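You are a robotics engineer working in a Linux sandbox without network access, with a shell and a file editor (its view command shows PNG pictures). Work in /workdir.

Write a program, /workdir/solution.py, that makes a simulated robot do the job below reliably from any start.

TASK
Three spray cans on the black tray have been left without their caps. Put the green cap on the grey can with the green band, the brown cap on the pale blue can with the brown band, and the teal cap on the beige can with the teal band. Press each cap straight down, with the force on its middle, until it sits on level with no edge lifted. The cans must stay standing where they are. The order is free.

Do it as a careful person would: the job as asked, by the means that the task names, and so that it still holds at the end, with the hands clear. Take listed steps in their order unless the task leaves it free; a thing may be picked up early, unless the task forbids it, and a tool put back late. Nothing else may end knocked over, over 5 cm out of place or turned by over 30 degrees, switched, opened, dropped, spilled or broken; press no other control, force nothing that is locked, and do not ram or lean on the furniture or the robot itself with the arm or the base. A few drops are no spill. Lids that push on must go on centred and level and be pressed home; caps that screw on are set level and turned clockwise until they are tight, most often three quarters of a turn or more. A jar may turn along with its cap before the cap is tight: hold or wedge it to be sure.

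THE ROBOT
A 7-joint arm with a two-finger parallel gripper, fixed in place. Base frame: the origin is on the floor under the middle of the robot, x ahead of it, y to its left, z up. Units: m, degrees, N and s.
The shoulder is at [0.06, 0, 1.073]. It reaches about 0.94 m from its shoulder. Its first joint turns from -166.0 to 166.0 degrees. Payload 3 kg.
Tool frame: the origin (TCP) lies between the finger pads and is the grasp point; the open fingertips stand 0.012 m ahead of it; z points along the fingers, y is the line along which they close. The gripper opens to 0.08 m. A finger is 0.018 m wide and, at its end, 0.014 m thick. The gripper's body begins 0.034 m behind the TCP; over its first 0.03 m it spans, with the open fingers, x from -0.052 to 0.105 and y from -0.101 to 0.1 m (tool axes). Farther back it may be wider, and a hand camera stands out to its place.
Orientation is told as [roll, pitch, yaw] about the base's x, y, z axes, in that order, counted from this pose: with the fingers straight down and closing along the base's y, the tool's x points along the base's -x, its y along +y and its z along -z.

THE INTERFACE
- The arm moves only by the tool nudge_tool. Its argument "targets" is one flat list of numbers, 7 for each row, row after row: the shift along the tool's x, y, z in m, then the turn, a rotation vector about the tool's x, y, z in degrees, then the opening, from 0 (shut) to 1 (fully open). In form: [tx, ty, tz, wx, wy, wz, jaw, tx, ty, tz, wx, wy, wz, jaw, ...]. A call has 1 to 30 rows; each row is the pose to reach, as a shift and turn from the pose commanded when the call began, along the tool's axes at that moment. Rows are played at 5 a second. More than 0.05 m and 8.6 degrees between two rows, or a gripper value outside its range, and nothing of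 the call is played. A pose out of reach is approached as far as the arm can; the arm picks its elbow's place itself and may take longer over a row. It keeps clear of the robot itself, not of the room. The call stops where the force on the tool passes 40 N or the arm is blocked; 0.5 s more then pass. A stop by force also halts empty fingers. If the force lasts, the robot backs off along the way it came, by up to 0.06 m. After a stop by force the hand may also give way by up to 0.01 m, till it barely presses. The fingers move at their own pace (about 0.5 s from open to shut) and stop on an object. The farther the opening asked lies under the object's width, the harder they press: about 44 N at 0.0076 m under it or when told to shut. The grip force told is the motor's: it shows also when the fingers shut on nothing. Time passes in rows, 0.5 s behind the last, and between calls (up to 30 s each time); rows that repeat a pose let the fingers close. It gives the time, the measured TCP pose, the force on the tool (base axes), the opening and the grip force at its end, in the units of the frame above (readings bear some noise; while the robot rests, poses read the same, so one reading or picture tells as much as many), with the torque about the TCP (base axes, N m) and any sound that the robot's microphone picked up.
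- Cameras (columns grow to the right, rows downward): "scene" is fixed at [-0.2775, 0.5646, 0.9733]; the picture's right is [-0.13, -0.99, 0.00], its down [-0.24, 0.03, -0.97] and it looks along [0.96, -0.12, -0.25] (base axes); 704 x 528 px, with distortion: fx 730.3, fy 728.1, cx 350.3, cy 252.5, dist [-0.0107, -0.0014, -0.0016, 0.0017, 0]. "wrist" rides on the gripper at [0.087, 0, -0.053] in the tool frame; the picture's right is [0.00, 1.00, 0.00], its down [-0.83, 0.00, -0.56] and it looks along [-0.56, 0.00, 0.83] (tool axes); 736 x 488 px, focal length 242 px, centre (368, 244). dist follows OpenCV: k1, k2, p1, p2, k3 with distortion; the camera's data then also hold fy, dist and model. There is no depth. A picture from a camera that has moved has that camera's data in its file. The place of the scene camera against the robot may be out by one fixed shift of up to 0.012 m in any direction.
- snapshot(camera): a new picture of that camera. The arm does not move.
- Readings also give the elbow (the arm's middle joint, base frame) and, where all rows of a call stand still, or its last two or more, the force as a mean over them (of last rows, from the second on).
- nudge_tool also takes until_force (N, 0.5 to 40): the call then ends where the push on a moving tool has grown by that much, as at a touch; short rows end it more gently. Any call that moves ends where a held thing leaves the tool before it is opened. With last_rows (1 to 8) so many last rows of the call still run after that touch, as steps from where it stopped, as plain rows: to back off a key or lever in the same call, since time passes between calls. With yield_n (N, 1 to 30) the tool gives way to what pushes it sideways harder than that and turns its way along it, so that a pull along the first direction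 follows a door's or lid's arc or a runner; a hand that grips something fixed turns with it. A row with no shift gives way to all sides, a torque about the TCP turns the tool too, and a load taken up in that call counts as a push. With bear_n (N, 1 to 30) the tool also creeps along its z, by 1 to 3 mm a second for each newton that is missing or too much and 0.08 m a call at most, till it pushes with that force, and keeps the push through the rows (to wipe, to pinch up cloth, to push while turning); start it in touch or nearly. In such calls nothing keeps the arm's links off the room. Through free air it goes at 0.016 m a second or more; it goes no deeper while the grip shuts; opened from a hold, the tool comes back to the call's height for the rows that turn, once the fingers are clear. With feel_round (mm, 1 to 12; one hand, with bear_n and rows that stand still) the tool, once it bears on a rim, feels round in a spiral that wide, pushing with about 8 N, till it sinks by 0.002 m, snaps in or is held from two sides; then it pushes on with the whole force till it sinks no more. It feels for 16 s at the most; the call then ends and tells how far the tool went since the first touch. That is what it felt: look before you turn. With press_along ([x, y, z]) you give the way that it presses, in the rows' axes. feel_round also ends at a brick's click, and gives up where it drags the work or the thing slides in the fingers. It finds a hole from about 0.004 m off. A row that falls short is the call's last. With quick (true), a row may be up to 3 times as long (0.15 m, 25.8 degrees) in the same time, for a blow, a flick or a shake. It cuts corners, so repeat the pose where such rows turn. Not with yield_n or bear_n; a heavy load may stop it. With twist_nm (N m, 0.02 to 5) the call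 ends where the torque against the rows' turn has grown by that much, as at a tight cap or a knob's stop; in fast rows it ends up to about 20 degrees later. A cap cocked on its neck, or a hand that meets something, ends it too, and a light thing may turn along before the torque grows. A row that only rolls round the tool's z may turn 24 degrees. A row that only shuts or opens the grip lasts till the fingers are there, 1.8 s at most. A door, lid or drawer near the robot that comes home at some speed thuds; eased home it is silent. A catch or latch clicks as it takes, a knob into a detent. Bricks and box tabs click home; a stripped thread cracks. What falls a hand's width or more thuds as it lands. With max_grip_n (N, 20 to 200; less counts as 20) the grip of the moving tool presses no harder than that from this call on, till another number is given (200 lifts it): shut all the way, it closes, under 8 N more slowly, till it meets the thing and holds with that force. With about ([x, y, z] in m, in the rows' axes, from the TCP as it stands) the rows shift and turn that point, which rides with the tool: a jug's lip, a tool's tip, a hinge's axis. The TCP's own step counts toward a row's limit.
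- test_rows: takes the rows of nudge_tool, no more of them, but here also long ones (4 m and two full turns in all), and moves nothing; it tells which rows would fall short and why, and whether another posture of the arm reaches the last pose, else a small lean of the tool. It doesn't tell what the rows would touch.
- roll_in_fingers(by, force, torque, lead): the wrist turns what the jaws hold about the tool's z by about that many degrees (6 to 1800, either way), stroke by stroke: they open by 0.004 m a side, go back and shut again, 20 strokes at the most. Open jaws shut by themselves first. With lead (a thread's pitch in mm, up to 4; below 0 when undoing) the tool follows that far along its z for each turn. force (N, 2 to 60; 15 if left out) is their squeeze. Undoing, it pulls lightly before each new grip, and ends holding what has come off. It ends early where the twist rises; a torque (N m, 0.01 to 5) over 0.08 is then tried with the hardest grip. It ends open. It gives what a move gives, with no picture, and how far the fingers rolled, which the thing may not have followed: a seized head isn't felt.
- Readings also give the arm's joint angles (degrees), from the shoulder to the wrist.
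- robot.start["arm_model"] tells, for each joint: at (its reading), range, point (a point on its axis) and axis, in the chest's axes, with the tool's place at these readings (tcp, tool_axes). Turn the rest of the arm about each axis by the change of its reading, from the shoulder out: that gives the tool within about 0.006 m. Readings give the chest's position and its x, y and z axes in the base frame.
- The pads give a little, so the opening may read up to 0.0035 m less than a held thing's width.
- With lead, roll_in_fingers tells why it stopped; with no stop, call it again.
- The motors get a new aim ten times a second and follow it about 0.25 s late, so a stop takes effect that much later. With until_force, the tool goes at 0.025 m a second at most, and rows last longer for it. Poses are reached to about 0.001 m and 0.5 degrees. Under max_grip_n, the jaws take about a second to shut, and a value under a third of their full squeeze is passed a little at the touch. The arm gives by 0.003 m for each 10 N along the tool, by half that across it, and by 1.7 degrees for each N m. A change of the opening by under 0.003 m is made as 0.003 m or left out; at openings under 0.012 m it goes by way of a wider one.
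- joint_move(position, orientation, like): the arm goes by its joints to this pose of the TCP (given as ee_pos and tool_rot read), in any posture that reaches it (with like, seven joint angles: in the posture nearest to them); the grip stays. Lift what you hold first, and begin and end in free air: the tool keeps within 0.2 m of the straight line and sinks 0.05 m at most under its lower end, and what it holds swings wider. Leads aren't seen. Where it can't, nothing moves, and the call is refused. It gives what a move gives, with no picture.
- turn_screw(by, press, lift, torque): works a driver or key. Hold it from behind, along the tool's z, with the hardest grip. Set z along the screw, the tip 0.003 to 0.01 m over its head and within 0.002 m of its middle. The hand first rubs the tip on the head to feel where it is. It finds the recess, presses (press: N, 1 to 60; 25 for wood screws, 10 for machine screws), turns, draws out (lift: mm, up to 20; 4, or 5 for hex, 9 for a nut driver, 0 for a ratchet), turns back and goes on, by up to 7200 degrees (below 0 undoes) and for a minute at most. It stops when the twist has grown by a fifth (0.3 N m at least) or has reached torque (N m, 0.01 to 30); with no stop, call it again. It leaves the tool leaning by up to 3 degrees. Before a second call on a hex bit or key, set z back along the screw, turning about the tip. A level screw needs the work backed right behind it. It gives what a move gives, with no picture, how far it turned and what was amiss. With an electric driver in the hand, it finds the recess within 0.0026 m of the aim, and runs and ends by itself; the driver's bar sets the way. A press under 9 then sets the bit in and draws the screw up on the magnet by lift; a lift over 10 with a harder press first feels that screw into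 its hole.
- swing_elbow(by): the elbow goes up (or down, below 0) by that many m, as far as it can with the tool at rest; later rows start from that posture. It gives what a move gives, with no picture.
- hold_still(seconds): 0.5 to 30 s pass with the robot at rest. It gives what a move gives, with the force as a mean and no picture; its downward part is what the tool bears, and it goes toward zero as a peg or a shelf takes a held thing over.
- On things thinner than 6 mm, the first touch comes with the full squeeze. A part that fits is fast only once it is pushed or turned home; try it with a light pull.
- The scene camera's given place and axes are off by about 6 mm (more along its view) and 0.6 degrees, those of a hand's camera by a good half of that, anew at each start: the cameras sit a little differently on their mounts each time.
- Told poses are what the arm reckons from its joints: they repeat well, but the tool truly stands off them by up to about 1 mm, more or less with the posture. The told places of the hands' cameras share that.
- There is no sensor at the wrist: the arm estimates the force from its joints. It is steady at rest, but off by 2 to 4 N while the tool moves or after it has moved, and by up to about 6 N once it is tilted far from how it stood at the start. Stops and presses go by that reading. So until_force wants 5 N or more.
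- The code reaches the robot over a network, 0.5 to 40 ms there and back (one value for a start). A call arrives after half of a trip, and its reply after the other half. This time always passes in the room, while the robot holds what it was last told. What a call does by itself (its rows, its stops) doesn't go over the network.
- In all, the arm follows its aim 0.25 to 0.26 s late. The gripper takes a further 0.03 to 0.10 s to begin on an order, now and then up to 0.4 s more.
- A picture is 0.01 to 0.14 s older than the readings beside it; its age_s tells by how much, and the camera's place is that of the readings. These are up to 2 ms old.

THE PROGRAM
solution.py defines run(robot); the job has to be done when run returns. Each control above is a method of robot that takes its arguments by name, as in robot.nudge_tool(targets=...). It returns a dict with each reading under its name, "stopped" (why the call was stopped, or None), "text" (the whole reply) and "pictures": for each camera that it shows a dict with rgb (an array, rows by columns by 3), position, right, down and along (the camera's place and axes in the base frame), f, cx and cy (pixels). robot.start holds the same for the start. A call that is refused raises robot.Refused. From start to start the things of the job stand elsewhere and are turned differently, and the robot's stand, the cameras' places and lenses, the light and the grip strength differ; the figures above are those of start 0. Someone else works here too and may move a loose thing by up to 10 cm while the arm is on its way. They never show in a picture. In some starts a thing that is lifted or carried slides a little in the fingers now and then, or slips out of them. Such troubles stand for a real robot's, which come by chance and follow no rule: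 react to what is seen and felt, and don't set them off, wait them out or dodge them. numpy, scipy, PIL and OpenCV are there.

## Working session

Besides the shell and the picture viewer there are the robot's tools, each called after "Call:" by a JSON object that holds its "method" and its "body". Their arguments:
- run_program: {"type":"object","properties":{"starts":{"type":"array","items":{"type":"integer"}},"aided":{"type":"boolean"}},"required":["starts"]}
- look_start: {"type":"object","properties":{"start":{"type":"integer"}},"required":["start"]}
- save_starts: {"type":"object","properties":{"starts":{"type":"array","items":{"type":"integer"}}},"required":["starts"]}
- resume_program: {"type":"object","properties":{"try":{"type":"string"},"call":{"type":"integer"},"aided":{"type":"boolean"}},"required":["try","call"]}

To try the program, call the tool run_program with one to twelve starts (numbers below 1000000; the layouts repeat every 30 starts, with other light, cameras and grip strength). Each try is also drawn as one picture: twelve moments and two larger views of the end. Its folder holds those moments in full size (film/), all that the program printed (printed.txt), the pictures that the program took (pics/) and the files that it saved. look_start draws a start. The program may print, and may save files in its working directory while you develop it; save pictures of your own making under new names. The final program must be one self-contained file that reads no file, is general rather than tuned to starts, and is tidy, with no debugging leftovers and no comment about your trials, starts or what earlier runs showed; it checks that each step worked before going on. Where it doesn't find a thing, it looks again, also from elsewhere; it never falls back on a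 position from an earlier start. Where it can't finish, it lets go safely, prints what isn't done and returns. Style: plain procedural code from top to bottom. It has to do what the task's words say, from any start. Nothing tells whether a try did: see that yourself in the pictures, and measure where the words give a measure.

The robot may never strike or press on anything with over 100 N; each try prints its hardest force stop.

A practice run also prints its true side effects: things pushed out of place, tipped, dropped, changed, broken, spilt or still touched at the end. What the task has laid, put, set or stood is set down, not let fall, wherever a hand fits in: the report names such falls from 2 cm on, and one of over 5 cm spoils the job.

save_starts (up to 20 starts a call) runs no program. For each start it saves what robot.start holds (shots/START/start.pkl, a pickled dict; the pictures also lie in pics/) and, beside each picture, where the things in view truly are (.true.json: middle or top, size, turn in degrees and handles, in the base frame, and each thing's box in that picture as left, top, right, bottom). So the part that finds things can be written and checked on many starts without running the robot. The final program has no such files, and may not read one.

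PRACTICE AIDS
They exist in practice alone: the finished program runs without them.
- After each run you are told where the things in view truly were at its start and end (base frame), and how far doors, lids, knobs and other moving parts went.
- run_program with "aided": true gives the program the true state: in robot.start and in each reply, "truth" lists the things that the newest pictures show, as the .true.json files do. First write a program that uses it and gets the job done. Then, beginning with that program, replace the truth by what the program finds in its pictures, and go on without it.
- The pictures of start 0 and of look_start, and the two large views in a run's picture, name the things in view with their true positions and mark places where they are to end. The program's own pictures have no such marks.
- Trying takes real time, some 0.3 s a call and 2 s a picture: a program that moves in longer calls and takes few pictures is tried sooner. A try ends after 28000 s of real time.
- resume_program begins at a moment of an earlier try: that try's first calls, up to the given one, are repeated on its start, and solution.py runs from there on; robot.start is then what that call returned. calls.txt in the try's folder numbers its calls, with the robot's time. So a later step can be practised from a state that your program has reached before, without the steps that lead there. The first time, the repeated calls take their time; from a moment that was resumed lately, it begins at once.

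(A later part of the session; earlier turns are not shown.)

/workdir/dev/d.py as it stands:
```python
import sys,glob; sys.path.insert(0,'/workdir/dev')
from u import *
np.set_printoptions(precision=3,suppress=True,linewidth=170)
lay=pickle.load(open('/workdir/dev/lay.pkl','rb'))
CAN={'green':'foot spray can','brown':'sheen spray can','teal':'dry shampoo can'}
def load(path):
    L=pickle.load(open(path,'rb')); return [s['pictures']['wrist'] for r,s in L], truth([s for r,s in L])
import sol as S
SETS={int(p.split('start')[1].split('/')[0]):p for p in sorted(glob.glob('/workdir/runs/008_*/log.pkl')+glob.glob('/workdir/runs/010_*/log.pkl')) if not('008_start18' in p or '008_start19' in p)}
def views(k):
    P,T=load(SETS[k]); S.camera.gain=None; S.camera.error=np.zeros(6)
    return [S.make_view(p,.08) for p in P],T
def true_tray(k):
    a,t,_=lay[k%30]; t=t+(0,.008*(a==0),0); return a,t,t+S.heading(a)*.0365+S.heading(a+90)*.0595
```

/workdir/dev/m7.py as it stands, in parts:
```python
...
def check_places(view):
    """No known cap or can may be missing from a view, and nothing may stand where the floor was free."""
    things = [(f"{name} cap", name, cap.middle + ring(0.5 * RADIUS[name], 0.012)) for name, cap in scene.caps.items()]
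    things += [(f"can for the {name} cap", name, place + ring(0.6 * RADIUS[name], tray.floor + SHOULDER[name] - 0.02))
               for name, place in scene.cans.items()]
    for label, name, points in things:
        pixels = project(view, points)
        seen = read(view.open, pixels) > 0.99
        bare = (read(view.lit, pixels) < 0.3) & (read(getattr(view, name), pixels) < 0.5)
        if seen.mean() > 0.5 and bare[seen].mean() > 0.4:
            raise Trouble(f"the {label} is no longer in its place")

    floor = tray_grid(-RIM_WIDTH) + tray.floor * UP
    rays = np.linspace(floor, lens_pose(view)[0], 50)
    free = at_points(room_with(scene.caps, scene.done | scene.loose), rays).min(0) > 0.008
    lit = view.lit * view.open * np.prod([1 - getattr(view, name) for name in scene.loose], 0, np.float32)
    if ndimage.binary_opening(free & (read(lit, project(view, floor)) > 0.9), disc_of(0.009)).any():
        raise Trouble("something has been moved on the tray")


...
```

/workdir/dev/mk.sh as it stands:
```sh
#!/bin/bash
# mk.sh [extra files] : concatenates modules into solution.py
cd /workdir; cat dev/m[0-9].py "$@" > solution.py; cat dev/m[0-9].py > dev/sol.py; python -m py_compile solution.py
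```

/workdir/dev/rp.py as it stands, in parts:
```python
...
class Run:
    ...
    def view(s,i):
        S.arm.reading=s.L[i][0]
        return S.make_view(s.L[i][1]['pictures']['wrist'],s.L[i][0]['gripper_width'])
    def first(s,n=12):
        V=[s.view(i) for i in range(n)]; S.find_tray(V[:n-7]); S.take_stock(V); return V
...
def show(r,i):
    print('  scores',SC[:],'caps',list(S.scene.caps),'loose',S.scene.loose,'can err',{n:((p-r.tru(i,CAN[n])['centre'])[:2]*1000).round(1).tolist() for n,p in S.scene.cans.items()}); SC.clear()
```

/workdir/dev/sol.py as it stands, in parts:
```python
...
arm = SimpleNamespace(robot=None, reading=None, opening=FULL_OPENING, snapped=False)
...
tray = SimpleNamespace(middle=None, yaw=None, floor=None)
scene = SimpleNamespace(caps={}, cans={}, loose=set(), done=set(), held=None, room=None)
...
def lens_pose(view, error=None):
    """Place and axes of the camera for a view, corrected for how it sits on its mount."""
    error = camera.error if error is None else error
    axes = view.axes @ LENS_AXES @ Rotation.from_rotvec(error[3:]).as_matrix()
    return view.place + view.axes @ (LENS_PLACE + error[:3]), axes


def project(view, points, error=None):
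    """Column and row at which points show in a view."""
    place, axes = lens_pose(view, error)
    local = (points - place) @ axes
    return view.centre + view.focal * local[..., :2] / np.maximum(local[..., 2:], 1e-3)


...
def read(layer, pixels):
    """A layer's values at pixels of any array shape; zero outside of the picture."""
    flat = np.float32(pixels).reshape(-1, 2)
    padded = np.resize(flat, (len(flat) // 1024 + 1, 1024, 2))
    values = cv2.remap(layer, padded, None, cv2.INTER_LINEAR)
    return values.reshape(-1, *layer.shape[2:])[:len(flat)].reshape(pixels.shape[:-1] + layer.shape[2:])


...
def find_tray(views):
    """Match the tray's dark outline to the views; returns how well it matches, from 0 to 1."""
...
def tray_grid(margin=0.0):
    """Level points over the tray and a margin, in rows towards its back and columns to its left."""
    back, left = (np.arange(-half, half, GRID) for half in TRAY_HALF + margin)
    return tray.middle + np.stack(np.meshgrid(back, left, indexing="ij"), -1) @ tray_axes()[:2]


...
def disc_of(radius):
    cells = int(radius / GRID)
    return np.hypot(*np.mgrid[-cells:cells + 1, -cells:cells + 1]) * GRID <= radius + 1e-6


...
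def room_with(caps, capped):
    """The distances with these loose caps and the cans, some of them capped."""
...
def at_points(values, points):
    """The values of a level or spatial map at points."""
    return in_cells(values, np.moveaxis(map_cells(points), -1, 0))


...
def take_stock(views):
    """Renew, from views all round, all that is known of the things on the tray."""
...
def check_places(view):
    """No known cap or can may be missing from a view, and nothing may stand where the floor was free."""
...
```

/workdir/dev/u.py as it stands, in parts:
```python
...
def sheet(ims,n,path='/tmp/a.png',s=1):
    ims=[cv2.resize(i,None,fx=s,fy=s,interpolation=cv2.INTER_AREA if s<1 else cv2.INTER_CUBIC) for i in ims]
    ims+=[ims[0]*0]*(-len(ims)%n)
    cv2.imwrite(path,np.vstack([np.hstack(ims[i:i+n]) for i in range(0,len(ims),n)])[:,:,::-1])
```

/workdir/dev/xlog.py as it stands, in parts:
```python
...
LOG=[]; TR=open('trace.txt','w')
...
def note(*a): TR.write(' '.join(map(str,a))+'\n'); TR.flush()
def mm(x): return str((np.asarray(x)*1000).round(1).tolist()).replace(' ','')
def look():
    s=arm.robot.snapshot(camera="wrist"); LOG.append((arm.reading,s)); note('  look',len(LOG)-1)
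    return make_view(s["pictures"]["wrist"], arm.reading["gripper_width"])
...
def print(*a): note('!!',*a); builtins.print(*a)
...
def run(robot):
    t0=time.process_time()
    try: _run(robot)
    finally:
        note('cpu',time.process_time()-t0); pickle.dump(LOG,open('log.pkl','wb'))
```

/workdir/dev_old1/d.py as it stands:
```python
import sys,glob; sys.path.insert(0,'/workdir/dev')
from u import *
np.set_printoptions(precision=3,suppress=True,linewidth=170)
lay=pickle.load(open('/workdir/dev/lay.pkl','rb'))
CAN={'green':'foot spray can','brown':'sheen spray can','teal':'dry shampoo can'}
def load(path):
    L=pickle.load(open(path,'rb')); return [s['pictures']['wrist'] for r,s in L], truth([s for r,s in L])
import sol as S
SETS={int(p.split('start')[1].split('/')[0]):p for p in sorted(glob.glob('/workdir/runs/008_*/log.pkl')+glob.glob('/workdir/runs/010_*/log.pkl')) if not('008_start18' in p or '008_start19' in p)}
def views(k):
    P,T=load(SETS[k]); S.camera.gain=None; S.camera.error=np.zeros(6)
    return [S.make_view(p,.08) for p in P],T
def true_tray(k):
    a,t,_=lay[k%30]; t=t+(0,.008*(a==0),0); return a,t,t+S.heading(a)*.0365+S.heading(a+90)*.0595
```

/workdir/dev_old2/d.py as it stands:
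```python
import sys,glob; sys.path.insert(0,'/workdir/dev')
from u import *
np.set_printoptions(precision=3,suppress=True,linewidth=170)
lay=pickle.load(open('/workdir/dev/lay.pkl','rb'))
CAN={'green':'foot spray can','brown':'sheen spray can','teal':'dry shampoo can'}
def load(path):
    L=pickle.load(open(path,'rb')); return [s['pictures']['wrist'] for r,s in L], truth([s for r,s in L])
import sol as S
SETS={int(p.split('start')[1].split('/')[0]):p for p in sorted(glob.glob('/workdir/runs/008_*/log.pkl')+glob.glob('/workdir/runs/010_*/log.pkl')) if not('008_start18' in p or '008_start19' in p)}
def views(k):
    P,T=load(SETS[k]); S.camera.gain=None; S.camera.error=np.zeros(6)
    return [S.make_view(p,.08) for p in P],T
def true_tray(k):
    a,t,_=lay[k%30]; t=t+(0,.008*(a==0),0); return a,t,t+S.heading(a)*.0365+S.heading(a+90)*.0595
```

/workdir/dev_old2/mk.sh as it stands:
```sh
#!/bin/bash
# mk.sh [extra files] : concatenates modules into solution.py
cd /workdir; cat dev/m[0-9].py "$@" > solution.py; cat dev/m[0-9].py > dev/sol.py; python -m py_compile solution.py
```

```bash
cd /workdir/dev; cat > t20.py <<'E'
from rp import *
for k,p in SETS.items():
    r=Run(p.split('/')[-2]); print(k,end=''); 
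    V=[r.view(i) for i in range(len(r.L))]; S.find_tray(V[:5] if k>30 else V[3:9]); S.take_stock(V); show(r,0)
    for i,v in enumerate(V):
        try: S.check_places(v)
        except S.Trouble as e: print('    ',i,e)
E
time python t20.py
```

```text
0  scores [0.67, 0.82, 0.76, 0.89, 0.72, 0.85] caps ['green', 'brown', 'teal'] loose set() can err {'green': [0.2, -0.1], 'brown': [0.3, 0.0], 'teal': [0.1, -0.4]}
13  scores [0.67, 0.83, 0.81, 0.85, 0.74, 0.77] caps ['green', 'brown', 'teal'] loose set() can err {'green': [0.2, 0.5], 'brown': [0.9, 0.7], 'teal': [-0.0, 0.7]}
14  scores [0.58, 0.74, 0.75, 0.89, 0.76, 0.86] caps ['green', 'brown', 'teal'] loose set() can err {'green': [-1.2, -0.3], 'brown': [-0.6, -0.5], 'teal': [-1.3, -0.4]}
     8 something has been moved on the tray
2  scores [0.59, 0.76, 0.74, 0.85, 0.72, 0.88] caps ['green', 'brown', 'teal'] loose set() can err {'green': [-1.5, 0.1], 'brown': [-1.0, 0.5], 'teal': [-0.9, -0.3]}
23  scores [0.78, 0.72, 0.76, 0.83, 0.71, 0.85] caps ['green', 'brown', 'teal'] loose set() can err {'green': [-1.4, 0.6], 'brown': [-1.4, 0.4], 'teal': [-1.5, 0.5]}
26  scores [0.78, 0.85, 0.7, 0.87, 0.67, 0.88] caps ['green', 'brown', 'teal'] loose set() can err {'green': [-1.1, 0.2], 'brown': [-1.2, 0.1], 'teal': [-1.2, 0.1]}
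5  scores [0.44, 0.84, 0.76, 0.88, 0.76, 0.76] caps ['green', 'brown', 'teal'] loose set() can err {'green': [0.9, -0.1], 'brown': [1.3, -0.6], 'teal': [1.2, -0.1]}
8  scores [0.55, 0.8, 0.75, 0.86, 0.73, 0.88] caps ['green', 'brown', 'teal'] loose set() can err {'green': [0.1, -0.1], 'brown': [0.3, -0.2], 'teal': [0.6, -0.1]}
31  scores [0.61, 0.8, 0.78, 0.87, 0.63, 0.87] caps ['green', 'brown', 'teal'] loose set() can err {'green': [1.1, -0.2], 'brown': [0.2, -0.1], 'teal': [1.1, -0.1]}
48  scores [0.61, 0.78, 0.7, 0.84, 0.75, 0.84] caps ['green', 'brown', 'teal'] loose set() can err {'green': [0.7, 0.9], 'brown': [-0.1, 0.3], 'teal': [-0.2, 0.5]}
     6 something has been moved on the tray
50  scores [0.66, 0.8, 0.77, 0.88, 0.68, 0.86] caps ['green', 'brown', 'teal'] loose set() can err {'green': [0.1, 0.1], 'brown': [1.1, 0.0], 'teal': [0.3, -0.2]}
53  scores [0.81, 0.75, 0.78, 0.85, 0.66, 0.85] caps ['green', 'brown', 'teal'] loose set() can err {'green': [0.4, -0.2], 'brown': [0.7, -0.2], 'teal': [0.4, -0.3]}
59  scores [0.64, 0.76, 0.79, 0.86, 0.65, 0.81] caps ['green', 'brown', 'teal'] loose set() can err {'green': [-0.0, 0.2], 'brown': [-0.2, 0.5], 'teal': [-0.2, 0.5]}
real	1m3.503s
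user	1m7.880s
sys	0m2.046s
```

```bash
cd /workdir/dev; cat >> rp.py <<'E'
def draw_change(v):
    floor = S.tray_grid(-S.RIM_WIDTH) + S.tray.floor * S.UP
    rays = np.linspace(floor, S.lens_pose(v)[0], 50)
    free = S.at_points(S.room_with(S.scene.caps, S.scene.done | S.scene.loose), rays).min(0) > 0.008
    px=S.project(v,floor); lit=S.read(v.lit*v.open,px)>.9
    im=np.uint8(np.clip(v.rgb*1.6,0,255)).copy()
    for p in px[free&~lit][::3]: cv2.circle(im,tuple(p.astype(int)),0,(0,90,200))
    for p in px[free&lit]: cv2.circle(im,tuple(p.astype(int)),1,(255,0,0))
    return im
E
cat > t21.py <<'E'
from rp import *
ims=[]
for k,i in ((14,8),(48,6)):
    r=Run(SETS[k].split('/')[-2])
    V=[r.view(i) for i in range(len(r.L))]; S.find_tray(V[:5] if k>30 else V[3:9]); S.take_stock(V)
    ims.append(draw_change(V[i]))
sheet(ims,2)
E
python t21.py
```

```text
(no output)
```

View /tmp/a.png

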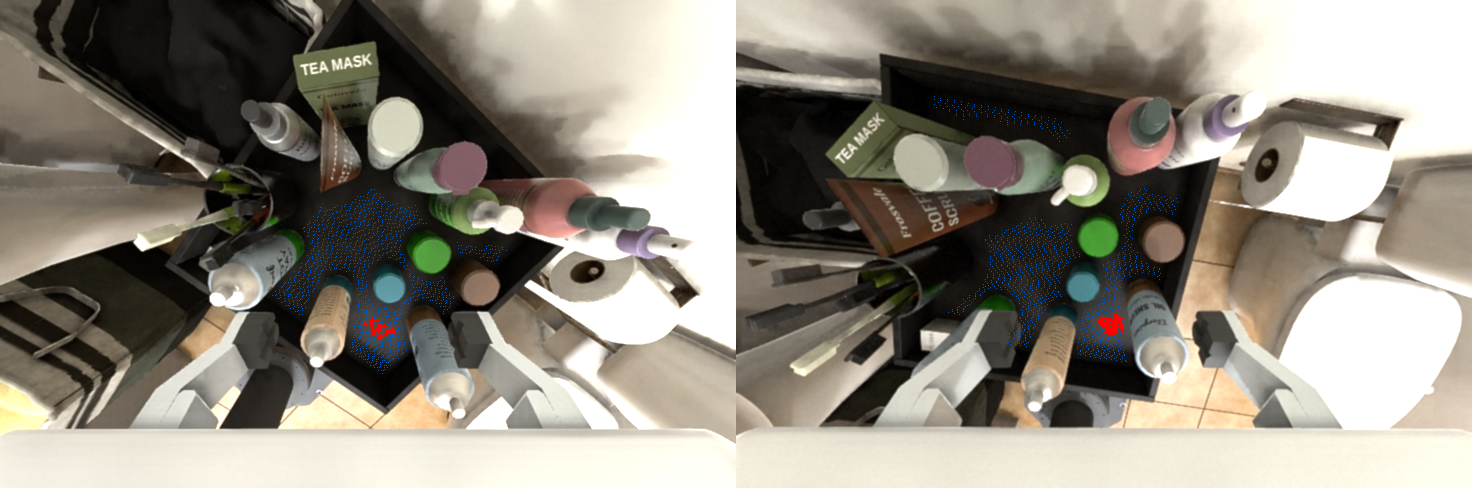

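```bash
cd /workdir/dev; cat > t22.py <<'E'
from rp import *
from scipy import ndimage
for k,p in SETS.items():
    r=Run(p.split('/')[-2])
    V=[r.view(i) for i in range(len(r.L))]; S.find_tray(V[:5] if k>30 else V[3:9]); S.take_stock(V)
    room=S.room_with(S.scene.caps,set()); floor = S.tray_grid(-S.RIM_WIDTH) + S.tray.floor * S.UP
    mx=[];ch=[];md=[];wh=[];full=[]
    for v in V:
        free = S.at_points(room, np.linspace(floor, S.lens_pose(v)[0], 50)).min(0) > 0.008
        px=S.project(v,floor); free&=S.read(v.open,px)>.99
        if free.sum()<200: continue
        val=S.read(v.value,px); c=S.read(np.ptp(v.rgb,axis=2),px)
        mx.append(ndimage.grey_erosion(val*free,footprint=S.disc_of(.009)).max()); ch.append(ndimage.grey_erosion(c*free,footprint=S.disc_of(.009)).max()); md.append(np.median(val[free])); wh.append(np.median(v.value[-30:])); full.append(v.rgb.mean())
    print(k,'max',int(max(mx)),'chroma',int(max(ch)),'med',np.int32(md),'white',np.int32(wh),'mean',int(np.mean(full)))
E
python t22.py
```

```text
0 max 23 chroma 2 med [11 11 13 12  8 11 10 10 12 12 10  9] white [132 177 173 117 107 149 114 106 116 111 123 123] mean 77
13 max 44 chroma 2 med [15 13 17 17 15 15 15 16 17 18 17 14] white [127 126 130 117 107  99 108 107 112 120 123 114] mean 83
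14 max 49 chroma 4 med [20 17 16 15 16 17 14 14 21 20 16 11] white [194 218 196 139 168 191 141 135 156 154 154 132] mean 95
2 max 35 chroma 3 med [16 12 16 16 13 14 16 16 18 15 14 13] white [180 173 181 168 151 159 138 128 134 128 136 131] mean 84
23 max 39 chroma 2 med [18 16 18 17 16 16 16 16 18 14 14 18] white [141 135 174 150 146 140 132 126 128 121 126 158] mean 92
26 max 39 chroma 3 med [14 13 16 14 15 12 14 15 18 14 17 16] white [137 129 187 153 156 141 121 112 118 115 144 143] mean 85
5 max 39 chroma 3 med [16 12 13 12 12 12 12 14 14 14 11 12] white [173 173 159 151 151 146 119 118 114 119 120 131] mean 80
8 max 40 chroma 4 med [18 18 15 18 19 17 16 17 19 13 16 14] white [156 132 168 160 162 156 130 121 129 110 134 127] mean 82
31 max 38 chroma 3 med [17 19 17 16 16 16 14 13 13 15 14 17] white [155 165 113 170 134 118 113 133 127 148 116  94] mean 83
48 max 49 chroma 4 med [21 16 18 17 18 17 18 14 17 16 17 16] white [224 176 146 214 155 140 152 151 181 204 188 120] mean 97
50 max 39 chroma 3 med [14 13 16 13 17 16 12 11 12 17 14 17] white [172 165 122 149 139 119 110 123 130 174 151 106] mean 81
53 max 41 chroma 3 med [14 16 15 15 17 21 16 15 15 17 15 15] white [136 170 137 186 141 134 126 131 142 193 176 100] mean 92
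59 max 30 chroma 3 med [15 14 16 17 15 15 13 13 16 15 17 14] white [153 144 120 154 129 116 114 125 133 134 132 100] mean 87
```

```bash
cd /workdir; cat > dev/e.py <<'E'
def sub(f,a,b,n=1):
    f='/workdir/dev/'+f; s=open(f).read(); assert a in s,(f,a); open(f,'w').write(s.replace(a,b,n))
def between(f,a,b,new):
    f='/workdir/dev/'+f; s=open(f).read(); i=s.index(a); j=s.index(b,i+1) if b else len(s); open(f,'w').write(s[:i]+new+s[j:])
E
cd dev; python - <<'E'
from e import *
sub('m7.py','''    lit = view.lit * view.open * np.prod([1 - getattr(view, name) for name in scene.loose], 0, np.float32)
    if ndimage.binary_opening(free & (read(lit, project(view, floor)) > 0.9), disc_of(0.009)).any():''','''    foreign = view.open * ((view.value > 75) | (np.ptp(view.rgb, axis=2) > 14))
    for name in scene.loose:
        foreign *= getattr(view, name) < 0.5
    if ndimage.binary_opening(free & (read(foreign, project(view, floor)) > 0.9), disc_of(0.009)).any():''')
E
cd ..; dev/mk.sh dev/xlog.py
```

```text
(no output)
```

Call:
{"method": "run_program", "body": {"starts": [60,61,63,64,65,66], "aided": true}}

```text
start 60: the program ran to its end; ended at 473 s after 281 calls; force stops 0; side effects: none; picture: runs/015_start60/film.png
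truly, at the start (base frame, m): foot spray can middle [0.335, 0.657, 0.649], turned -175.0 degrees; sheen spray can middle [0.424, 0.485, 0.644], turned -110.0 degrees; dry shampoo can middle [0.371, 0.578, 0.643], turned -38.0 degrees; dry shampoo can button middle [0.371, 0.578, 0.727], slid to -0.0 (shut 0.0, open 0.003); foot spray can button middle [0.335, 0.657, 0.74], slid to -0.0 (shut 0.0, open 0.003); dental floss box middle [0.192, 0.661, 0.583], turned 47.0 degrees; sheen spray can button middle [0.424, 0.485, 0.73], slid to -0.0 (shut 0.0, open 0.003); toothbrush middle [0.252, 0.74, 0.664], turned -60.0 degrees; toothbrush middle [0.282, 0.727, 0.664], turned 12.0 degrees; toothbrush middle [0.255, 0.772, 0.664], turned -131.0 degrees
truly, at the end (base frame, m): foot spray can middle [0.337, 0.656, 0.649], turned -175.0 degrees; sheen spray can middle [0.423, 0.485, 0.644], turned -108.0 degrees; dry shampoo can middle [0.372, 0.573, 0.643], turned -38.0 degrees; sheen spray can cap middle [0.423, 0.485, 0.735], turned 42.0 degrees; dry shampoo can cap middle [0.372, 0.573, 0.729], turned 17.0 degrees; foot spray can cap middle [0.337, 0.656, 0.745], turned 38.0 degrees; foam cleanser bottle pump middle [0.517, 0.721, 0.731], slid to -0.0 (shut 0.0, open 0.014); body oil spray spray button middle [0.581, 0.722, 0.764], slid to -0.0 (shut 0.0, open 0.005); sun lotion bottle flip lid middle [0.479, 0.764, 0.747], turned to -0.0 degrees (shut 0.0, open 150.0); leave-in spray spray button middle [0.629, 0.694, 0.759], slid to -0.0 (shut 0.0, open 0.005); setting spray can cap middle [0.434, 0.797, 0.719], turned 5.0 degrees; foam cleanser bottle middle [0.52, 0.721, 0.634], turned -85.0 degrees; body oil spray middle [0.581, 0.722, 0.658], turned 35.0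 degrees; sun lotion bottle middle [0.479, 0.764, 0.654], turned -5.0 degrees; leave-in spray middle [0.629, 0.694, 0.656], turned -115.0 degrees; coffee scrub tube middle [0.383, 0.786, 0.663], turned 80.0 degrees
truly, parts that move: dry shampoo can button slides from 0 (shut) to 3 (open) mm: -0 at the start, -0 to -0 on the way, -0 at the end; foot spray can button slides from 0 (shut) to 3 (open) mm: -0 at the start, -0 to -0 on the way, -0 at the end; sheen spray can button slides from 0 (shut) to 3 (open) mm: -0 at the start, -0 to -0 on the way, -0 at the end; face mist bottle spray button slides from 0 (shut) to 5 (open) mm: -0 at the start, -0 to -0 on the way, -0 at the end; sun lotion bottle flip lid turns from 0 (shut) to 150 (open) degrees: -0 at the start, -0 to -0 on the way, -0 at the end; foam cleanser bottle pump slides from 0 (shut) to 14 (open) mm: -0 at the start, -0 to -0 on the way, -0 at the end; body oil spray spray button slides from 0 (shut) to 5 (open) mm: -0 at the start, -0 to -0 on the way, -0 at the end; leave-in spray spray button slides from 0 (shut) to 5 (open) mm: -0 at the start, -0 to -0 on the way, -0 at the end
Looking again: something has been moved on the tray
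Looking again: something has been moved on the tray
Looking again: something has been moved on the tray
Looking again: something has been moved on the tray

start 61: the program ran to its end; ended at 663 s after 284 calls; force stops 0; side effects: none; picture: runs/015_start61/film.png
truly, at the start (base frame, m): foot spray can middle [0.349, 0.678, 0.649], turned 65.0 degrees; sheen spray can middle [0.527, 0.54, 0.644], turned 125.0 degrees; dry shampoo can middle [0.361, 0.569, 0.643], turned 54.0 degrees; dry shampoo can button middle [0.361, 0.569, 0.727], slid to -0.0 (shut 0.0, open 0.003); sheen spray can button middle [0.527, 0.54, 0.73], slid to -0.0 (shut 0.0, open 0.003); foot spray can button middle [0.349, 0.678, 0.74], slid to -0.0 (shut 0.0, open 0.003); toothbrush middle [0.353, 0.727, 0.664], turned 12.0 degrees; dental floss box middle [0.262, 0.661, 0.583], turned 47.0 degrees; toothbrush middle [0.323, 0.74, 0.664], turned -60.0 degrees; dry shampoo can cap middle [0.499, 0.612, 0.588], turned 45.0 degrees; toothbrush middle [0.375, 0.751, 0.664], turned 85.0 degrees; toothbrush middle [0.326, 0.772, 0.664], turned -131.0 degrees; toothbrush middle [0.357, 0.779, 0.664], turned 157.0 degrees
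truly, at the end (base frame, m): foot spray can middle [0.349, 0.678, 0.649], turned 65.0 degrees; sheen spray can middle [0.527, 0.54, 0.644], turned 125.0 degrees; dry shampoo can middle [0.362, 0.569, 0.643], turned 54.0 degrees; sun lotion bottle flip lid middle [0.549, 0.764, 0.747], turned to -0.0 degrees (shut 0.0, open 150.0); foam cleanser bottle pump middle [0.587, 0.721, 0.731], slid to -0.0 (shut 0.0, open 0.014); sheen spray can button middle [0.527, 0.54, 0.73], slid to -0.0 (shut 0.0, open 0.003); foot spray can button middle [0.349, 0.678, 0.74], slid to -0.0 (shut 0.0, open 0.003); setting spray can cap middle [0.505, 0.797, 0.719], turned 5.0 degrees; body oil spray spray button middle [0.652, 0.722, 0.764], slid to -0.0 (shut 0.0, open 0.005); dry shampoo can cap middle [0.362, 0.569, 0.729], turned 45.0 degrees; face mist bottle spray button middle [0.401, 0.818, 0.724], slid to -0.0 (shut 0.0, open 0.005); leave-in spray spray button middle [0.699, 0.695, 0.759], slid to -0.0 (shut 0.0, open 0.005); sun lotion bottle middle [0.549, 0.764, 0.654], turned -5.0 degrees; toothbrush middle [0.375, 0.751, 0.664], turned 85.0 degrees; toothbrush middle [0.353, 0.727, 0.664], turned 12.0 degrees; coffee scrub tube middle [0.454, 0.786, 0.663], turned 80.0 degrees
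truly, parts that move: dry shampoo can button slides from 0 (shut) to 3 (open) mm: -0 at the start, -0 to -0 on the way, -0 at the end; sheen spray can button slides from 0 (shut) to 3 (open) mm: -0 at the start, -0 to -0 on the way, -0 at the end; foot spray can button slides from 0 (shut) to 3 (open) mm: -0 at the start, -0 to -0 on the way, -0 at the end; sun lotion bottle flip lid turns from 0 (shut) to 150 (open) degrees: -0 at the start, -0 to -0 on the way, -0 at the end; face mist bottle spray button slides from 0 (shut) to 5 (open) mm: -0 at the start, -0 to -0 on the way, -0 at the end; foam cleanser bottle pump slides from 0 (shut) to 14 (open) mm: -0 at the start, -0 to -0 on the way, -0 at the end; body oil spray spray button slides from 0 (shut) to 5 (open) mm: -0 at the start, -0 to -0 on the way, -0 at the end; leave-in spray spray button slides from 0 (shut) to 5 (open) mm: -0 at the start, -0 to -0 on the way, -0 at the end
Looking again: something has been moved on the tray
Looking again: something has been moved on the tray
Looking again: something has been moved on the tray
Looking again: something has been moved on the tray
Looking again: something has been moved on the tray
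Looking again: something has been moved on the tray
Looking again: something has been moved on the tray
Not done: the green cap is not pressed onto its can.
Not done: the brown cap is not pressed onto its can.

start 63: the program ran to its end; ended at 310 s after 206 calls; force stops 0; side effects: none; picture: runs/015_start63/film.png
truly, at the start (base frame, m): foot spray can middle [0.353, 0.583, 0.649], turned 102.0 degrees; sheen spray can middle [0.414, 0.428, 0.644], turned 128.0 degrees; dry shampoo can middle [0.344, 0.479, 0.643], turned -163.0 degrees; sheen spray can button middle [0.414, 0.428, 0.73], slid to -0.0 (shut 0.0, open 0.003); dry shampoo can button middle [0.344, 0.479, 0.727], slid to -0.0 (shut 0.0, open 0.003); foot spray can button middle [0.353, 0.583, 0.74], slid to -0.0 (shut 0.0, open 0.003); sheen spray can cap middle [0.554, 0.533, 0.592], turned 45.0 degrees; dry shampoo can cap middle [0.428, 0.541, 0.588], turned 45.0 degrees; leave-in spray spray button middle [0.629, 0.624, 0.759], slid to -0.0 (shut 0.0, open 0.005); body oil spray spray button middle [0.581, 0.651, 0.764], slid to -0.0 (shut 0.0, open 0.005); foam cleanser bottle pump middle [0.517, 0.65, 0.731], slid to -0.0 (shut 0.0, open 0.014); foot spray can cap middle [0.488, 0.587, 0.592], turned 45.0 degrees; toilet roll middle [0.747, 0.503, 0.601], turned 45.0 degrees; leave-in spray middle [0.629, 0.624, 0.656], turned -115.0 degrees; sun lotion bottle flip lid middle [0.479, 0.694, 0.747], turned to -0.0 degrees (shut 0.0, open 150.0)
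truly, at the end (base frame, m): foot spray can middle [0.353, 0.584, 0.649], turned 102.0 degrees; sheen spray can middle [0.414, 0.428, 0.644], turned 128.0 degrees; dry shampoo can middle [0.344, 0.479, 0.643], turned -163.0 degrees; sheen spray can cap middle [0.414, 0.428, 0.735], turned 45.0 degrees; dry shampoo can cap middle [0.344, 0.479, 0.729], turned 66.0 degrees; foot spray can cap middle [0.353, 0.584, 0.745], turned 66.0 degrees; foam cleanser bottle pump middle [0.517, 0.65, 0.731], slid to -0.0 (shut 0.0, open 0.014); body oil spray spray button middle [0.581, 0.651, 0.764], slid to -0.0 (shut 0.0, open 0.005); sun lotion bottle flip lid middle [0.479, 0.694, 0.747], turned to -0.0 degrees (shut 0.0, open 150.0); leave-in spray spray button middle [0.629, 0.624, 0.759], slid to -0.0 (shut 0.0, open 0.005); toothbrush middle [0.282, 0.656, 0.664], turned 12.0 degrees; setting spray can cap middle [0.434, 0.726, 0.719], turned 5.0 degrees; toothbrush middle [0.304, 0.681, 0.664], turned 85.0 degrees; foam cleanser bottle middle [0.52, 0.651, 0.634], turned -85.0 degrees; sun lotion bottle middle [0.479, 0.694, 0.654], turned -5.0 degrees; toothbrush middle [0.252, 0.669, 0.664], turned -60.0 degrees
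truly, parts that move: sheen spray can button slides from 0 (shut) to 3 (open) mm: -0 at the start, -0 to -0 on the way, -0 at the end; dry shampoo can button slides from 0 (shut) to 3 (open) mm: -0 at the start, -0 to -0 on the way, -0 at the end; foot spray can button slides from 0 (shut) to 3 (open) mm: -0 at the start, -0 to -0 on the way, -0 at the end; leave-in spray spray button slides from 0 (shut) to 5 (open) mm: -0 at the start, -0 to -0 on the way, -0 at the end; body oil spray spray button slides from 0 (shut) to 5 (open) mm: -0 at the start, -0 to -0 on the way, -0 at the end; foam cleanser bottle pump slides from 0 (shut) to 14 (open) mm: -0 at the start, -0 to -0 on the way, -0 at the end; sun lotion bottle flip lid turns from 0 (shut) to 150 (open) degrees: -0 at the start, -0 to -0 on the way, -0 at the end; face mist bottle spray button slides from 0 (shut) to 5 (open) mm: -0 at the start, -0 to -0 on the way, -0 at the end
Looking again: stopped in row 9: the held thing left the tool; the commanded pose is now the measured one
Looking again: the teal cap has left the hand

start 64: the program ran to its end; ended at 243 s after 165 calls; force stops 0; side effects: none; picture: runs/015_start64/film.png
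truly, at the start (base frame, m): foot spray can middle [0.349, 0.608, 0.649], turned 65.0 degrees; sheen spray can middle [0.505, 0.45, 0.644], turned 133.0 degrees; dry shampoo can middle [0.414, 0.523, 0.643], turned -103.0 degrees; sheen spray can button middle [0.505, 0.45, 0.73], slid to -0.0 (shut 0.0, open 0.003); dry shampoo can button middle [0.414, 0.523, 0.727], slid to -0.0 (shut 0.0, open 0.003); foot spray can button middle [0.349, 0.608, 0.74], slid to -0.0 (shut 0.0, open 0.003); dry shampoo can cap middle [0.499, 0.541, 0.588], turned 45.0 degrees; sheen spray can cap middle [0.625, 0.533, 0.592], turned 45.0 degrees; toothbrush middle [0.353, 0.656, 0.664], turned 12.0 degrees
truly, at the end (base frame, m): foot spray can middle [0.349, 0.608, 0.649], turned 65.0 degrees; sheen spray can middle [0.505, 0.45, 0.644], turned 133.0 degrees; dry shampoo can middle [0.415, 0.523, 0.643], turned -103.0 degrees; sheen spray can cap middle [0.505, 0.45, 0.735], turned 44.0 degrees; dry shampoo can cap middle [0.415, 0.523, 0.729], turned 45.0 degrees; foot spray can cap middle [0.349, 0.608, 0.745], turned 55.0 degrees; foam cleanser bottle pump middle [0.588, 0.65, 0.731], slid to -0.0 (shut 0.0, open 0.014); body oil spray spray button middle [0.652, 0.651, 0.764], slid to -0.0 (shut 0.0, open 0.005); sun lotion bottle flip lid middle [0.549, 0.694, 0.747], turned to -0.0 degrees (shut 0.0, open 150.0); leave-in spray spray button middle [0.699, 0.624, 0.759], slid to -0.0 (shut 0.0, open 0.005); setting spray can cap middle [0.505, 0.726, 0.719], turned 5.0 degrees; foam cleanser bottle middle [0.59, 0.651, 0.634], turned -85.0 degrees; toothbrush middle [0.354, 0.657, 0.664], turned 12.0 degrees; body oil spray middle [0.652, 0.651, 0.658], turned 35.0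 degrees; sun lotion bottle middle [0.549, 0.694, 0.654], turned -5.0 degrees; toothbrush middle [0.375, 0.681, 0.664], turned 85.0 degrees
truly, parts that move: sheen spray can button slides from 0 (shut) to 3 (open) mm: -0 at the start, -0 to -0 on the way, -0 at the end; dry shampoo can button slides from 0 (shut) to 3 (open) mm: -0 at the start, -0 to -0 on the way, -0 at the end; foot spray can button slides from 0 (shut) to 3 (open) mm: -0 at the start, -0 to -0 on the way, -0 at the end; sun lotion bottle flip lid turns from 0 (shut) to 150 (open) degrees: -0 at the start, -0 to -0 on the way, -0 at the end; face mist bottle spray button slides from 0 (shut) to 5 (open) mm: -0 at the start, -0 to -0 on the way, -0 at the end; foam cleanser bottle pump slides from 0 (shut) to 14 (open) mm: -0 at the start, -0 to -0 on the way, -0 at the end; body oil spray spray button slides from 0 (shut) to 5 (open) mm: -0 at the start, -0 to -0 on the way, -0 at the end; leave-in spray spray button slides from 0 (shut) to 5 (open) mm: -0 at the start, -0 to -0 on the way, -0 at the end

start 65: the program ran to its end; ended at 286 s after 183 calls; force stops 0; side effects: none; picture: runs/015_start65/film.png
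truly, at the start (base frame, m): foot spray can middle [0.31, 0.644, 0.649], turned -111.0 degrees; sheen spray can middle [0.447, 0.519, 0.644], turned -160.0 degrees; dry shampoo can middle [0.336, 0.569, 0.643], turned 45.0 degrees; sheen spray can button middle [0.447, 0.519, 0.73], slid to -0.0 (shut 0.0, open 0.003); dry shampoo can button middle [0.336, 0.569, 0.727], slid to -0.0 (shut 0.0, open 0.003); foot spray can button middle [0.31, 0.644, 0.74], slid to -0.0 (shut 0.0, open 0.003); dry shampoo can cap middle [0.428, 0.612, 0.588], turned 45.0 degrees
truly, at the end (base frame, m): foot spray can middle [0.311, 0.644, 0.649], turned -111.0 degrees; sheen spray can middle [0.447, 0.519, 0.644], turned -160.0 degrees; dry shampoo can middle [0.335, 0.57, 0.643], turned 45.0 degrees; foot spray can cap middle [0.311, 0.644, 0.745], turned 46.0 degrees; dry shampoo can cap middle [0.335, 0.57, 0.729], turned 45.0 degrees; toothbrush middle [0.282, 0.727, 0.664], turned 12.0 degrees; toothbrush middle [0.304, 0.751, 0.664], turned 85.0 degrees; sheen spray can cap middle [0.447, 0.519, 0.735], turned 45.0 degrees; toothbrush middle [0.252, 0.74, 0.664], turned -60.0 degrees; face mist bottle spray button middle [0.33, 0.818, 0.724], slid to -0.0 (shut 0.0, open 0.005); toothbrush middle [0.287, 0.779, 0.664], turned 157.0 degrees; toothbrush middle [0.255, 0.772, 0.664], turned -131.0 degrees; sun lotion bottle flip lid middle [0.479, 0.764, 0.747], turned to -0.0 degrees (shut 0.0, open 150.0); setting spray can cap middle [0.434, 0.797, 0.719], turned 5.0 degrees; foam cleanser bottle pump middle [0.517, 0.721, 0.731], slid to -0.0 (shut 0.0, open 0.014); coffee scrub tube middle [0.383, 0.786, 0.663], turned 80.0 degrees
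truly, parts that move: sheen spray can button slides from 0 (shut) to 3 (open) mm: -0 at the start, -0 to -0 on the way, -0 at the end; dry shampoo can button slides from 0 (shut) to 3 (open) mm: -0 at the start, -0 to -0 on the way, -0 at the end; foot spray can button slides from 0 (shut) to 3 (open) mm: -0 at the start, -0 to -0 on the way, -0 at the end; face mist bottle spray button slides from 0 (shut) to 5 (open) mm: -0 at the start, -0 to -0 on the way, -0 at the end; sun lotion bottle flip lid turns from 0 (shut) to 150 (open) degrees: -0 at the start, -0 to -0 on the way, -0 at the end; foam cleanser bottle pump slides from 0 (shut) to 14 (open) mm: -0 at the start, -0 to -0 on the way, -0 at the end; body oil spray spray button slides from 0 (shut) to 5 (open) mm: -0 at the start, -0 to -0 on the way, -0 at the end; leave-in spray spray button slides from 0 (shut) to 5 (open) mm: -0 at the start, -0 to -0 on the way, -0 at the end

start 66: the program ran to its end; ended at 251 s after 180 calls; force stops 0; side effects: none; picture: runs/015_start66/film.png
truly, at the start (base frame, m): foot spray can middle [0.279, 0.678, 0.649], turned 65.0 degrees; sheen spray can middle [0.442, 0.508, 0.644], turned -87.0 degrees; dry shampoo can middle [0.307, 0.595, 0.643], turned 60.0 degrees; dry shampoo can button middle [0.307, 0.595, 0.727], slid to -0.0 (shut 0.0, open 0.003); sheen spray can button middle [0.442, 0.508, 0.73], slid to -0.0 (shut 0.0, open 0.003); foot spray can button middle [0.279, 0.678, 0.74], slid to -0.0 (shut 0.0, open 0.003); toothbrush middle [0.282, 0.727, 0.664], turned 12.0 degrees; toothbrush middle [0.252, 0.74, 0.664], turned -60.0 degrees; toothbrush middle [0.304, 0.751, 0.664], turned 85.0 degrees; dry shampoo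 can cap middle [0.428, 0.612, 0.588], turned 45.0 degrees; dental floss box middle [0.192, 0.661, 0.583], turned 47.0 degrees
truly, at the end (base frame, m): foot spray can middle [0.279, 0.679, 0.649], turned 65.0 degrees; sheen spray can middle [0.441, 0.507, 0.644], turned -87.0 degrees; dry shampoo can middle [0.307, 0.595, 0.643], turned 61.0 degrees; sheen spray can cap middle [0.441, 0.507, 0.735], turned 48.0 degrees; dry shampoo can cap middle [0.307, 0.595, 0.729], turned 44.0 degrees; foot spray can cap middle [0.279, 0.679, 0.745], turned 72.0 degrees; foam cleanser bottle pump middle [0.517, 0.721, 0.731], slid to -0.0 (shut 0.0, open 0.014); body oil spray spray button middle [0.581, 0.722, 0.764], slid to -0.0 (shut 0.0, open 0.005); sun lotion bottle flip lid middle [0.479, 0.764, 0.747], turned to -0.0 degrees (shut 0.0, open 150.0); leave-in spray spray button middle [0.629, 0.694, 0.759], slid to -0.0 (shut 0.0, open 0.005); setting spray can cap middle [0.434, 0.797, 0.719], turned 5.0 degrees; foam cleanser bottle middle [0.52, 0.721, 0.634], turned -85.0 degrees; body oil spray middle [0.581, 0.722, 0.658], turned 35.0 degrees; toothbrush middle [0.283, 0.727, 0.664], turned 12.0 degrees; sun lotion bottle middle [0.479, 0.764, 0.654], turned -5.0 degrees; leave-in spray middle [0.629, 0.694, 0.656], turned -115.0 degrees
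truly, parts that move: dry shampoo can button slides from 0 (shut) to 3 (open) mm: -0 at the start, -0 to -0 on the way, -0 at the end; sheen spray can button slides from 0 (shut) to 3 (open) mm: -0 at the start, -0 to -0 on the way, -0 at the end; foot spray can button slides from 0 (shut) to 3 (open) mm: -0 at the start, -0 to -0 on the way, -0 at the end; face mist bottle spray button slides from 0 (shut) to 5 (open) mm: -0 at the start, -0 to -0 on the way, -0 at the end; sun lotion bottle flip lid turns from 0 (shut) to 150 (open) degrees: -0 at the start, -0 to -0 on the way, -0 at the end; foam cleanser bottle pump slides from 0 (shut) to 14 (open) mm: -0 at the start, -0 to -0 on the way, -0 at the end; body oil spray spray button slides from 0 (shut) to 5 (open) mm: -0 at the start, -0 to -0 on the way, -0 at the end; leave-in spray spray button slides from 0 (shut) to 5 (open) mm: -0 at the start, -0 to -0 on the way, -0 at the end
```

```bash
cd /workdir; cat > dev/br.sh <<'E'
#!/bin/bash
# brief trace: plans, steps, troubles with the last look
awk '/^  look/ {l=$2} /^!!/ {print "  [look " l "] " substr($0,4,110); next} /plan_steps/ {print substr($0,1,260)} /^(pick|drag)/ {printf "%s %s %s; ", $1,$2,($3 ~ /^r/ ? $3 : $3 $4)} /^(set_on|press)/ {printf "%s; ",$1} /^  room/ {printf "%s ", $2} /thud|click/ {print "  [look " l "]" substr($0,1,200)} /^cpu/ {print $0}' $1/trace.txt
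E
chmod +x dev/br.sh; for s in 60 61 63 64 65 66; do echo == $s; dev/br.sh runs/015_start$s; done
```

```text
== 60
  plan_steps green  r11 [32, -21, 3, -54]; teal  r9 [159, -16, -8, -160]; brown  r7 [-111, 22, 2, 94]
pick green r11; [9.1] set_on_can; press; pick teal r9;   [look 22] Looking again: something has been moved on the tray
  plan_steps teal  r10 [159, -16, -9, -158]; brown  r7 [64, -16, -2, -79]
pick teal r10;   [look 35] Looking again: something has been moved on the tray
  plan_steps teal  r10 [159, -16, -8, -160]; brown  r5 [-114, 19, 2, 100]
pick teal r10;   [look 48] Looking again: something has been moved on the tray
  plan_steps teal  r10 [160, -17, -10, -157]; brown [-13.2,25.8] r12 [22, -5, 1, -18]; brown  r11 [49, -9, 1, -52]
pick teal r10;   [look 61] Looking again: something has been moved on the tray
  plan_steps teal  r11 [160, -17, -10, -152]; brown  r7 [-107, 19, 8, 88]
pick teal r11; [9.2] set_on_can; press; pick brown r7; [7.0] set_on_can; press; cpu 54.64797755
== 61
  plan_steps teal  r11 [108, 5, 1, -102]; green [-24.4,34.9] r10 [15, -23, 13, -29]; green [-20.6,12.2] r11 [23, -21, 11, -38]; green  r10 [-122, 21, 1, 103]; brown [-8.0,24.4] r10 [6, -24, -11, 8]; brown [-3.0,7.9] r11 [14, -18, -16, 1]; brown [-0.4,15.0] r11
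pick teal r11; [11.0] set_on_can; press; drag green [-24.4,34.9]r10; [10.9,11.0] drag green [-20.6,12.2]r11; [12.0,13.6]   plan_steps green  r10 [-127, 23, 0, 106]; brown [-0.4,11.7] r11 [1, -28, -9, 28]; brown [-5.2,20.5] r10 [10, -22, -12, 2]; brown [-2.7,21.6] r8 [-7, -18, 10, 6]; brown [-11.8,42.2] r10 [5, -17, 9, -4]; brown [-27.3,0.3] r11 [31, -23, 8, -37]; brown [-29.9,8.
pick green r10;   [look 30] Looking again: something has been moved on the tray
  plan_steps green  r11 [-123, 21, 1, 105]; brown [-2.7,24.2] r11 [4, -25, -8, 10]; brown [-3.1,25.7] r9 [15, -21, -9, -7]; brown [-2.6,14.0] r7 [39, -17, -23, -16]; brown [-11.1,21.9] r11 [9, -23, 13, -20]; brown [-24.2,21.0] r11 [19, -16, 7, -22]; brown [-29
pick green r11;   [look 43] Looking again: something has been moved on the tray
  plan_steps green  r11 [-122, 20, 2, 105]; brown [-7.5,29.9] r9 [8, -24, -13, 10]; brown [-1.2,8.3] r7 [178, 22, 4, -185]; brown [-2.2,12.3] r8 [22, -18, -18, 9]; brown [-6.6,50.6] r8 [0, -17, 9, 0]; brown [-23.7,13.9] r10 [-119, 20, 2, 104]; brown [-26.5,-7.
pick green r11;   [look 56] Looking again: something has been moved on the tray
  plan_steps green  r9 [-124, 21, 1, 105]; brown [-5.2,38.4] r8 [5, -25, -5, 0]; brown [-5.7,15.1] r8 [34, -15, -27, -7]; brown [-7.0,27.9] r11 [6, -19, 9, -17]; brown [-23.0,23.1] r10 [18, -21, 13, -24]; brown [-24.0,9.1] r11 [25, -19, 15, -38]; brown  r11 [2
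pick green r9;   [look 69] Looking again: something has been moved on the tray
  plan_steps green  r8 [-123, 22, 1, 105]; brown [-4.8,32.5] r10 [7, -20, -10, 8]; brown [-0.0,10.2] r6 [-21, -21, 22, 15]; brown [-1.8,14.8] r9 [-1, -21, 11, -5]; brown [-4.5,24.6] r9 [2, -19, 11, -6]; brown [-23.5,31.6] r10 [16, -22, 12, -25]; brown [-27.1,7
pick green r8;   [look 82] Looking again: something has been moved on the tray
  plan_steps green  r11 [-122, 20, 2, 105]; brown [-4.8,16.6] r10 [175, 21, 8, -154]; brown [-6.0,8.9] r11 [175, 20, 7, -169]; brown [-3.1,27.1] r8 [15, -21, -7, -13]; brown [-11.8,71.7] r7 [-2, -19, 20, -6]; brown [-24.0,0.9] r11 [32, -26, 14, -47]; brown  r1
pick green r11;   [look 95] Looking again: something has been moved on the tray
  plan_steps green  r11 [-122, 20, 2, 105]; brown [-7.5,29.4] r9 [6, -24, -12, 11]; brown [-3.1,11.4] r9 [10, -25, -11, 9]; brown [-3.5,28.4] r8 [-2, -18, 8, -3]; brown [-11.4,17.6] r11 [13, -21, 9, -30]; brown [-15.0,11.4] r13 [23, -18, 4, -29]; brown [-27.0,
pick green r11;   [look 108] Looking again: something has been moved on the tray
  [look 108] Not done: the green cap is not pressed onto its can.
  [look 108] Not done: the brown cap is not pressed onto its can.
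cpu 281.278196939
== 63
  plan_steps teal  r11 [154, -9, 0, -150]; green  r11 [42, -22, 3, -78]; brown  r7 [-112, 23, 1, 82]
pick teal r11; [11.7]   [look 14]  play 9 [429.1,540.5,852.5] F[-1.6,-0.6,1.2] w0.0312 stopped in row 9: the held thing left the tool; the commanded pose is  ['heard: thud']
  [look 14] Looking again: stopped in row 9: the held thing left the tool; the commanded pose is now the measured one
set_on_can;   [look 25] Looking again: the teal cap has left the hand
  plan_steps teal  r11 [154, -7, 0, -148]; green  r9 [38, -21, 4, -70]; brown  r7 [63, -18, 0, -86]
pick teal r11; [11.6] set_on_can; press; pick green r9; [8.3] set_on_can; press; pick brown r7; [6.6] set_on_can; press; cpu 39.189152962
== 64
  plan_steps teal  r11 [11, 1, 0, -5]; green  r8 [42, -18, 0, -72]; brown [-13.1,25.3] r11 [41, -3, 6, -49]; brown  r11 [31, -3, 0, -33]
pick teal r11; [11.4] set_on_can; press; pick green r8; [7.3] set_on_can; press; drag brown [-13.1,25.3]r11; [14.7,15.6] pick brown r11; [10.2] set_on_can; press; cpu 36.351651222
== 65
  plan_steps teal  r12 [9, 11, 0, 4]; brown [-22.8,24.4] r14 [159, 11, 8, -141]; green [-29.9,0.9] r10 [9, -24, 28, -48]; brown  r11 [53, -3, 0, -48]; green  r11 [9, 2, 0, -2]
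pick teal r12; [12.0] set_on_can; press; drag brown [-22.8,24.4]r14; [13.7,13.7] drag green [-29.9,0.9]r10; [11.7,9.2] pick brown r11; [10.6] set_on_can; press; pick green r11; [11.0] set_on_can; press; cpu 43.488916176
== 66
  plan_steps teal  r12 [22, 0, 0, -8]; green  r8 [27, -12, 0, -32]; brown  r6 [-108, 22, 3, 89]
pick teal r12; [11.8] set_on_can; press;   plan_steps teal  r12 [26, 32, 2, -3]; green  r8 [28, -14, 0, -36]; brown  r7 [-109, 23, 2, 88]
pick teal r12; [11.6] set_on_can; press; pick green r8; [7.2] set_on_can; press; pick brown r7; [6.2] set_on_can; press; cpu 35.431168758000005
```

```bash
cd /workdir/dev; python - <<'E'
from e import *
sub('xlog.py',"LOG.append((arm.reading,s));","LOG.append((arm.reading,s)); STATES.append(state());")
sub('xlog.py',"def mm(x)","""import copy
STATES=[]; ROOMS={}
def state():
    if scene.room is not None and id(scene.room) not in ROOMS: ROOMS[id(scene.room)]=(scene.room,np.float16(scene.room))
    return copy.deepcopy((dict(vars(scene),room=id(scene.room)),vars(tray),vars(camera)))
def mm(x)""")
sub('xlog.py',"pickle.dump(LOG,open('log.pkl','wb'))","pickle.dump(LOG,open('log.pkl','wb')); pickle.dump((STATES,{k:v[1] for k,v in ROOMS.items()}),open('states.pkl','wb'))")
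sub('rp.py',"    def first(","""    def restore(s,i):
        import copy
        if not hasattr(s,'ST'): s.ST,s.ROOMS=pickle.load(open(f'/workdir/runs/{s.name}/states.pkl','rb'))
        a,b,c=copy.deepcopy(s.ST[i]); vars(S.scene).update(a); vars(S.tray).update(b); vars(S.camera).update(c)
        S.scene.room=np.float32(s.ROOMS[a['room']]) if a['room'] in s.ROOMS else None
        return s.view(i)
    def first(""")
sub('rp.py',"lit=S.read(v.lit*v.open,px)>.9","lit=S.read(v.open*((v.value > 75) | (np.ptp(v.rgb, axis=2) > 14)),px)>.9")
E
cat > t21.py <<'E'
from rp import *
ims=[]
r=Run('015_start60'); r.first(); S.scene.done={'green'}; del S.scene.caps['green']; ims.append(draw_change(r.view(22)))
r=Run('015_start61'); r.first(); S.scene.done={'teal'}; S.take_stock([r.view(i) for i in range(31,41)]); ims.append(draw_change(r.view(43)))
sheet(ims,2)
E
python t21.py; cd ..; grep -A42 'set_on_can teal' runs/015_start66/trace.txt | head -24 | cut -c1-150
```

```text
set_on_can teal
  look 15
  fit_cap teal d[0.0,0.1,0.5] tilt0.2 q0.56 | err [-0.5,1.0,-1.7] tilt 0.4 true 0
  fit_cap teal d[7.6,1.0,21.0] tilt21.4 q0.53 | err [-4.4,-5.6,-22.2] tilt 21.3 true 0
  play 4 [315.4,612.8,849.6] F[0.2,-1.9,0.5] w0.0484  
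  look 16
  fit_cap teal d[-9.1,0.1,-2.2] tilt12.6 q0.54 | err [-3.1,-5.1,-18.2] tilt 12.5 true 21
  fit_cap teal d[-15.8,-0.1,8.1] tilt12.1 q0.54 | err [-1.9,-3.0,-30.2] tilt 12.1 true 21
  fit_outlines [0.65] [0.1,-0.3,0.0]
  play 3 [311.3,611.7,813.2] F[-1.4,-2.4,1.2] w0.0484  
  look 17
  fit_cap teal d[1.0,-0.0,-0.0] tilt1.4 q0.59 | err [-4.7,-8.7,-28.7] tilt 1.4 true 33
  play 1 [313.7,610.9,813.0] F[-2.0,-2.0,0.5] w0.0484  
  play 8 [313.1,610.5,784.9] F[0.3,-1.9,1.4] w0.0484  
  play 1 [313.1,610.5,785.2] F[0.2,-2.0,1.4] w0.0484  
  play 5 [313.2,611.0,765.6] F[-0.5,-1.7,0.8] w0.0484  
  play 3 [313.1,610.9,765.4] F[-0.4,-1.8,0.8] w0.0564  
  play 3 [313.4,610.6,809.8] F[0.7,-2.9,-1.8] w0.0564  
press teal
  play 5 [306.1,596.5,803.4] F[0.1,0.0,2.2] w0.0564  
  look 18
  fit_cap teal d[6.5,14.4,-1.2] tilt31.6 q0.70 | err [-1.4,0.1,0.1] tilt 31.6 true 31
  plan_steps teal  r12 [26, 32, 2, -3]; green  r8 [28, -14, 0, -36]; brown  r7 [-109, 23, 2, 88]
pick teal  r12 [26, 32, 2, -3]
```

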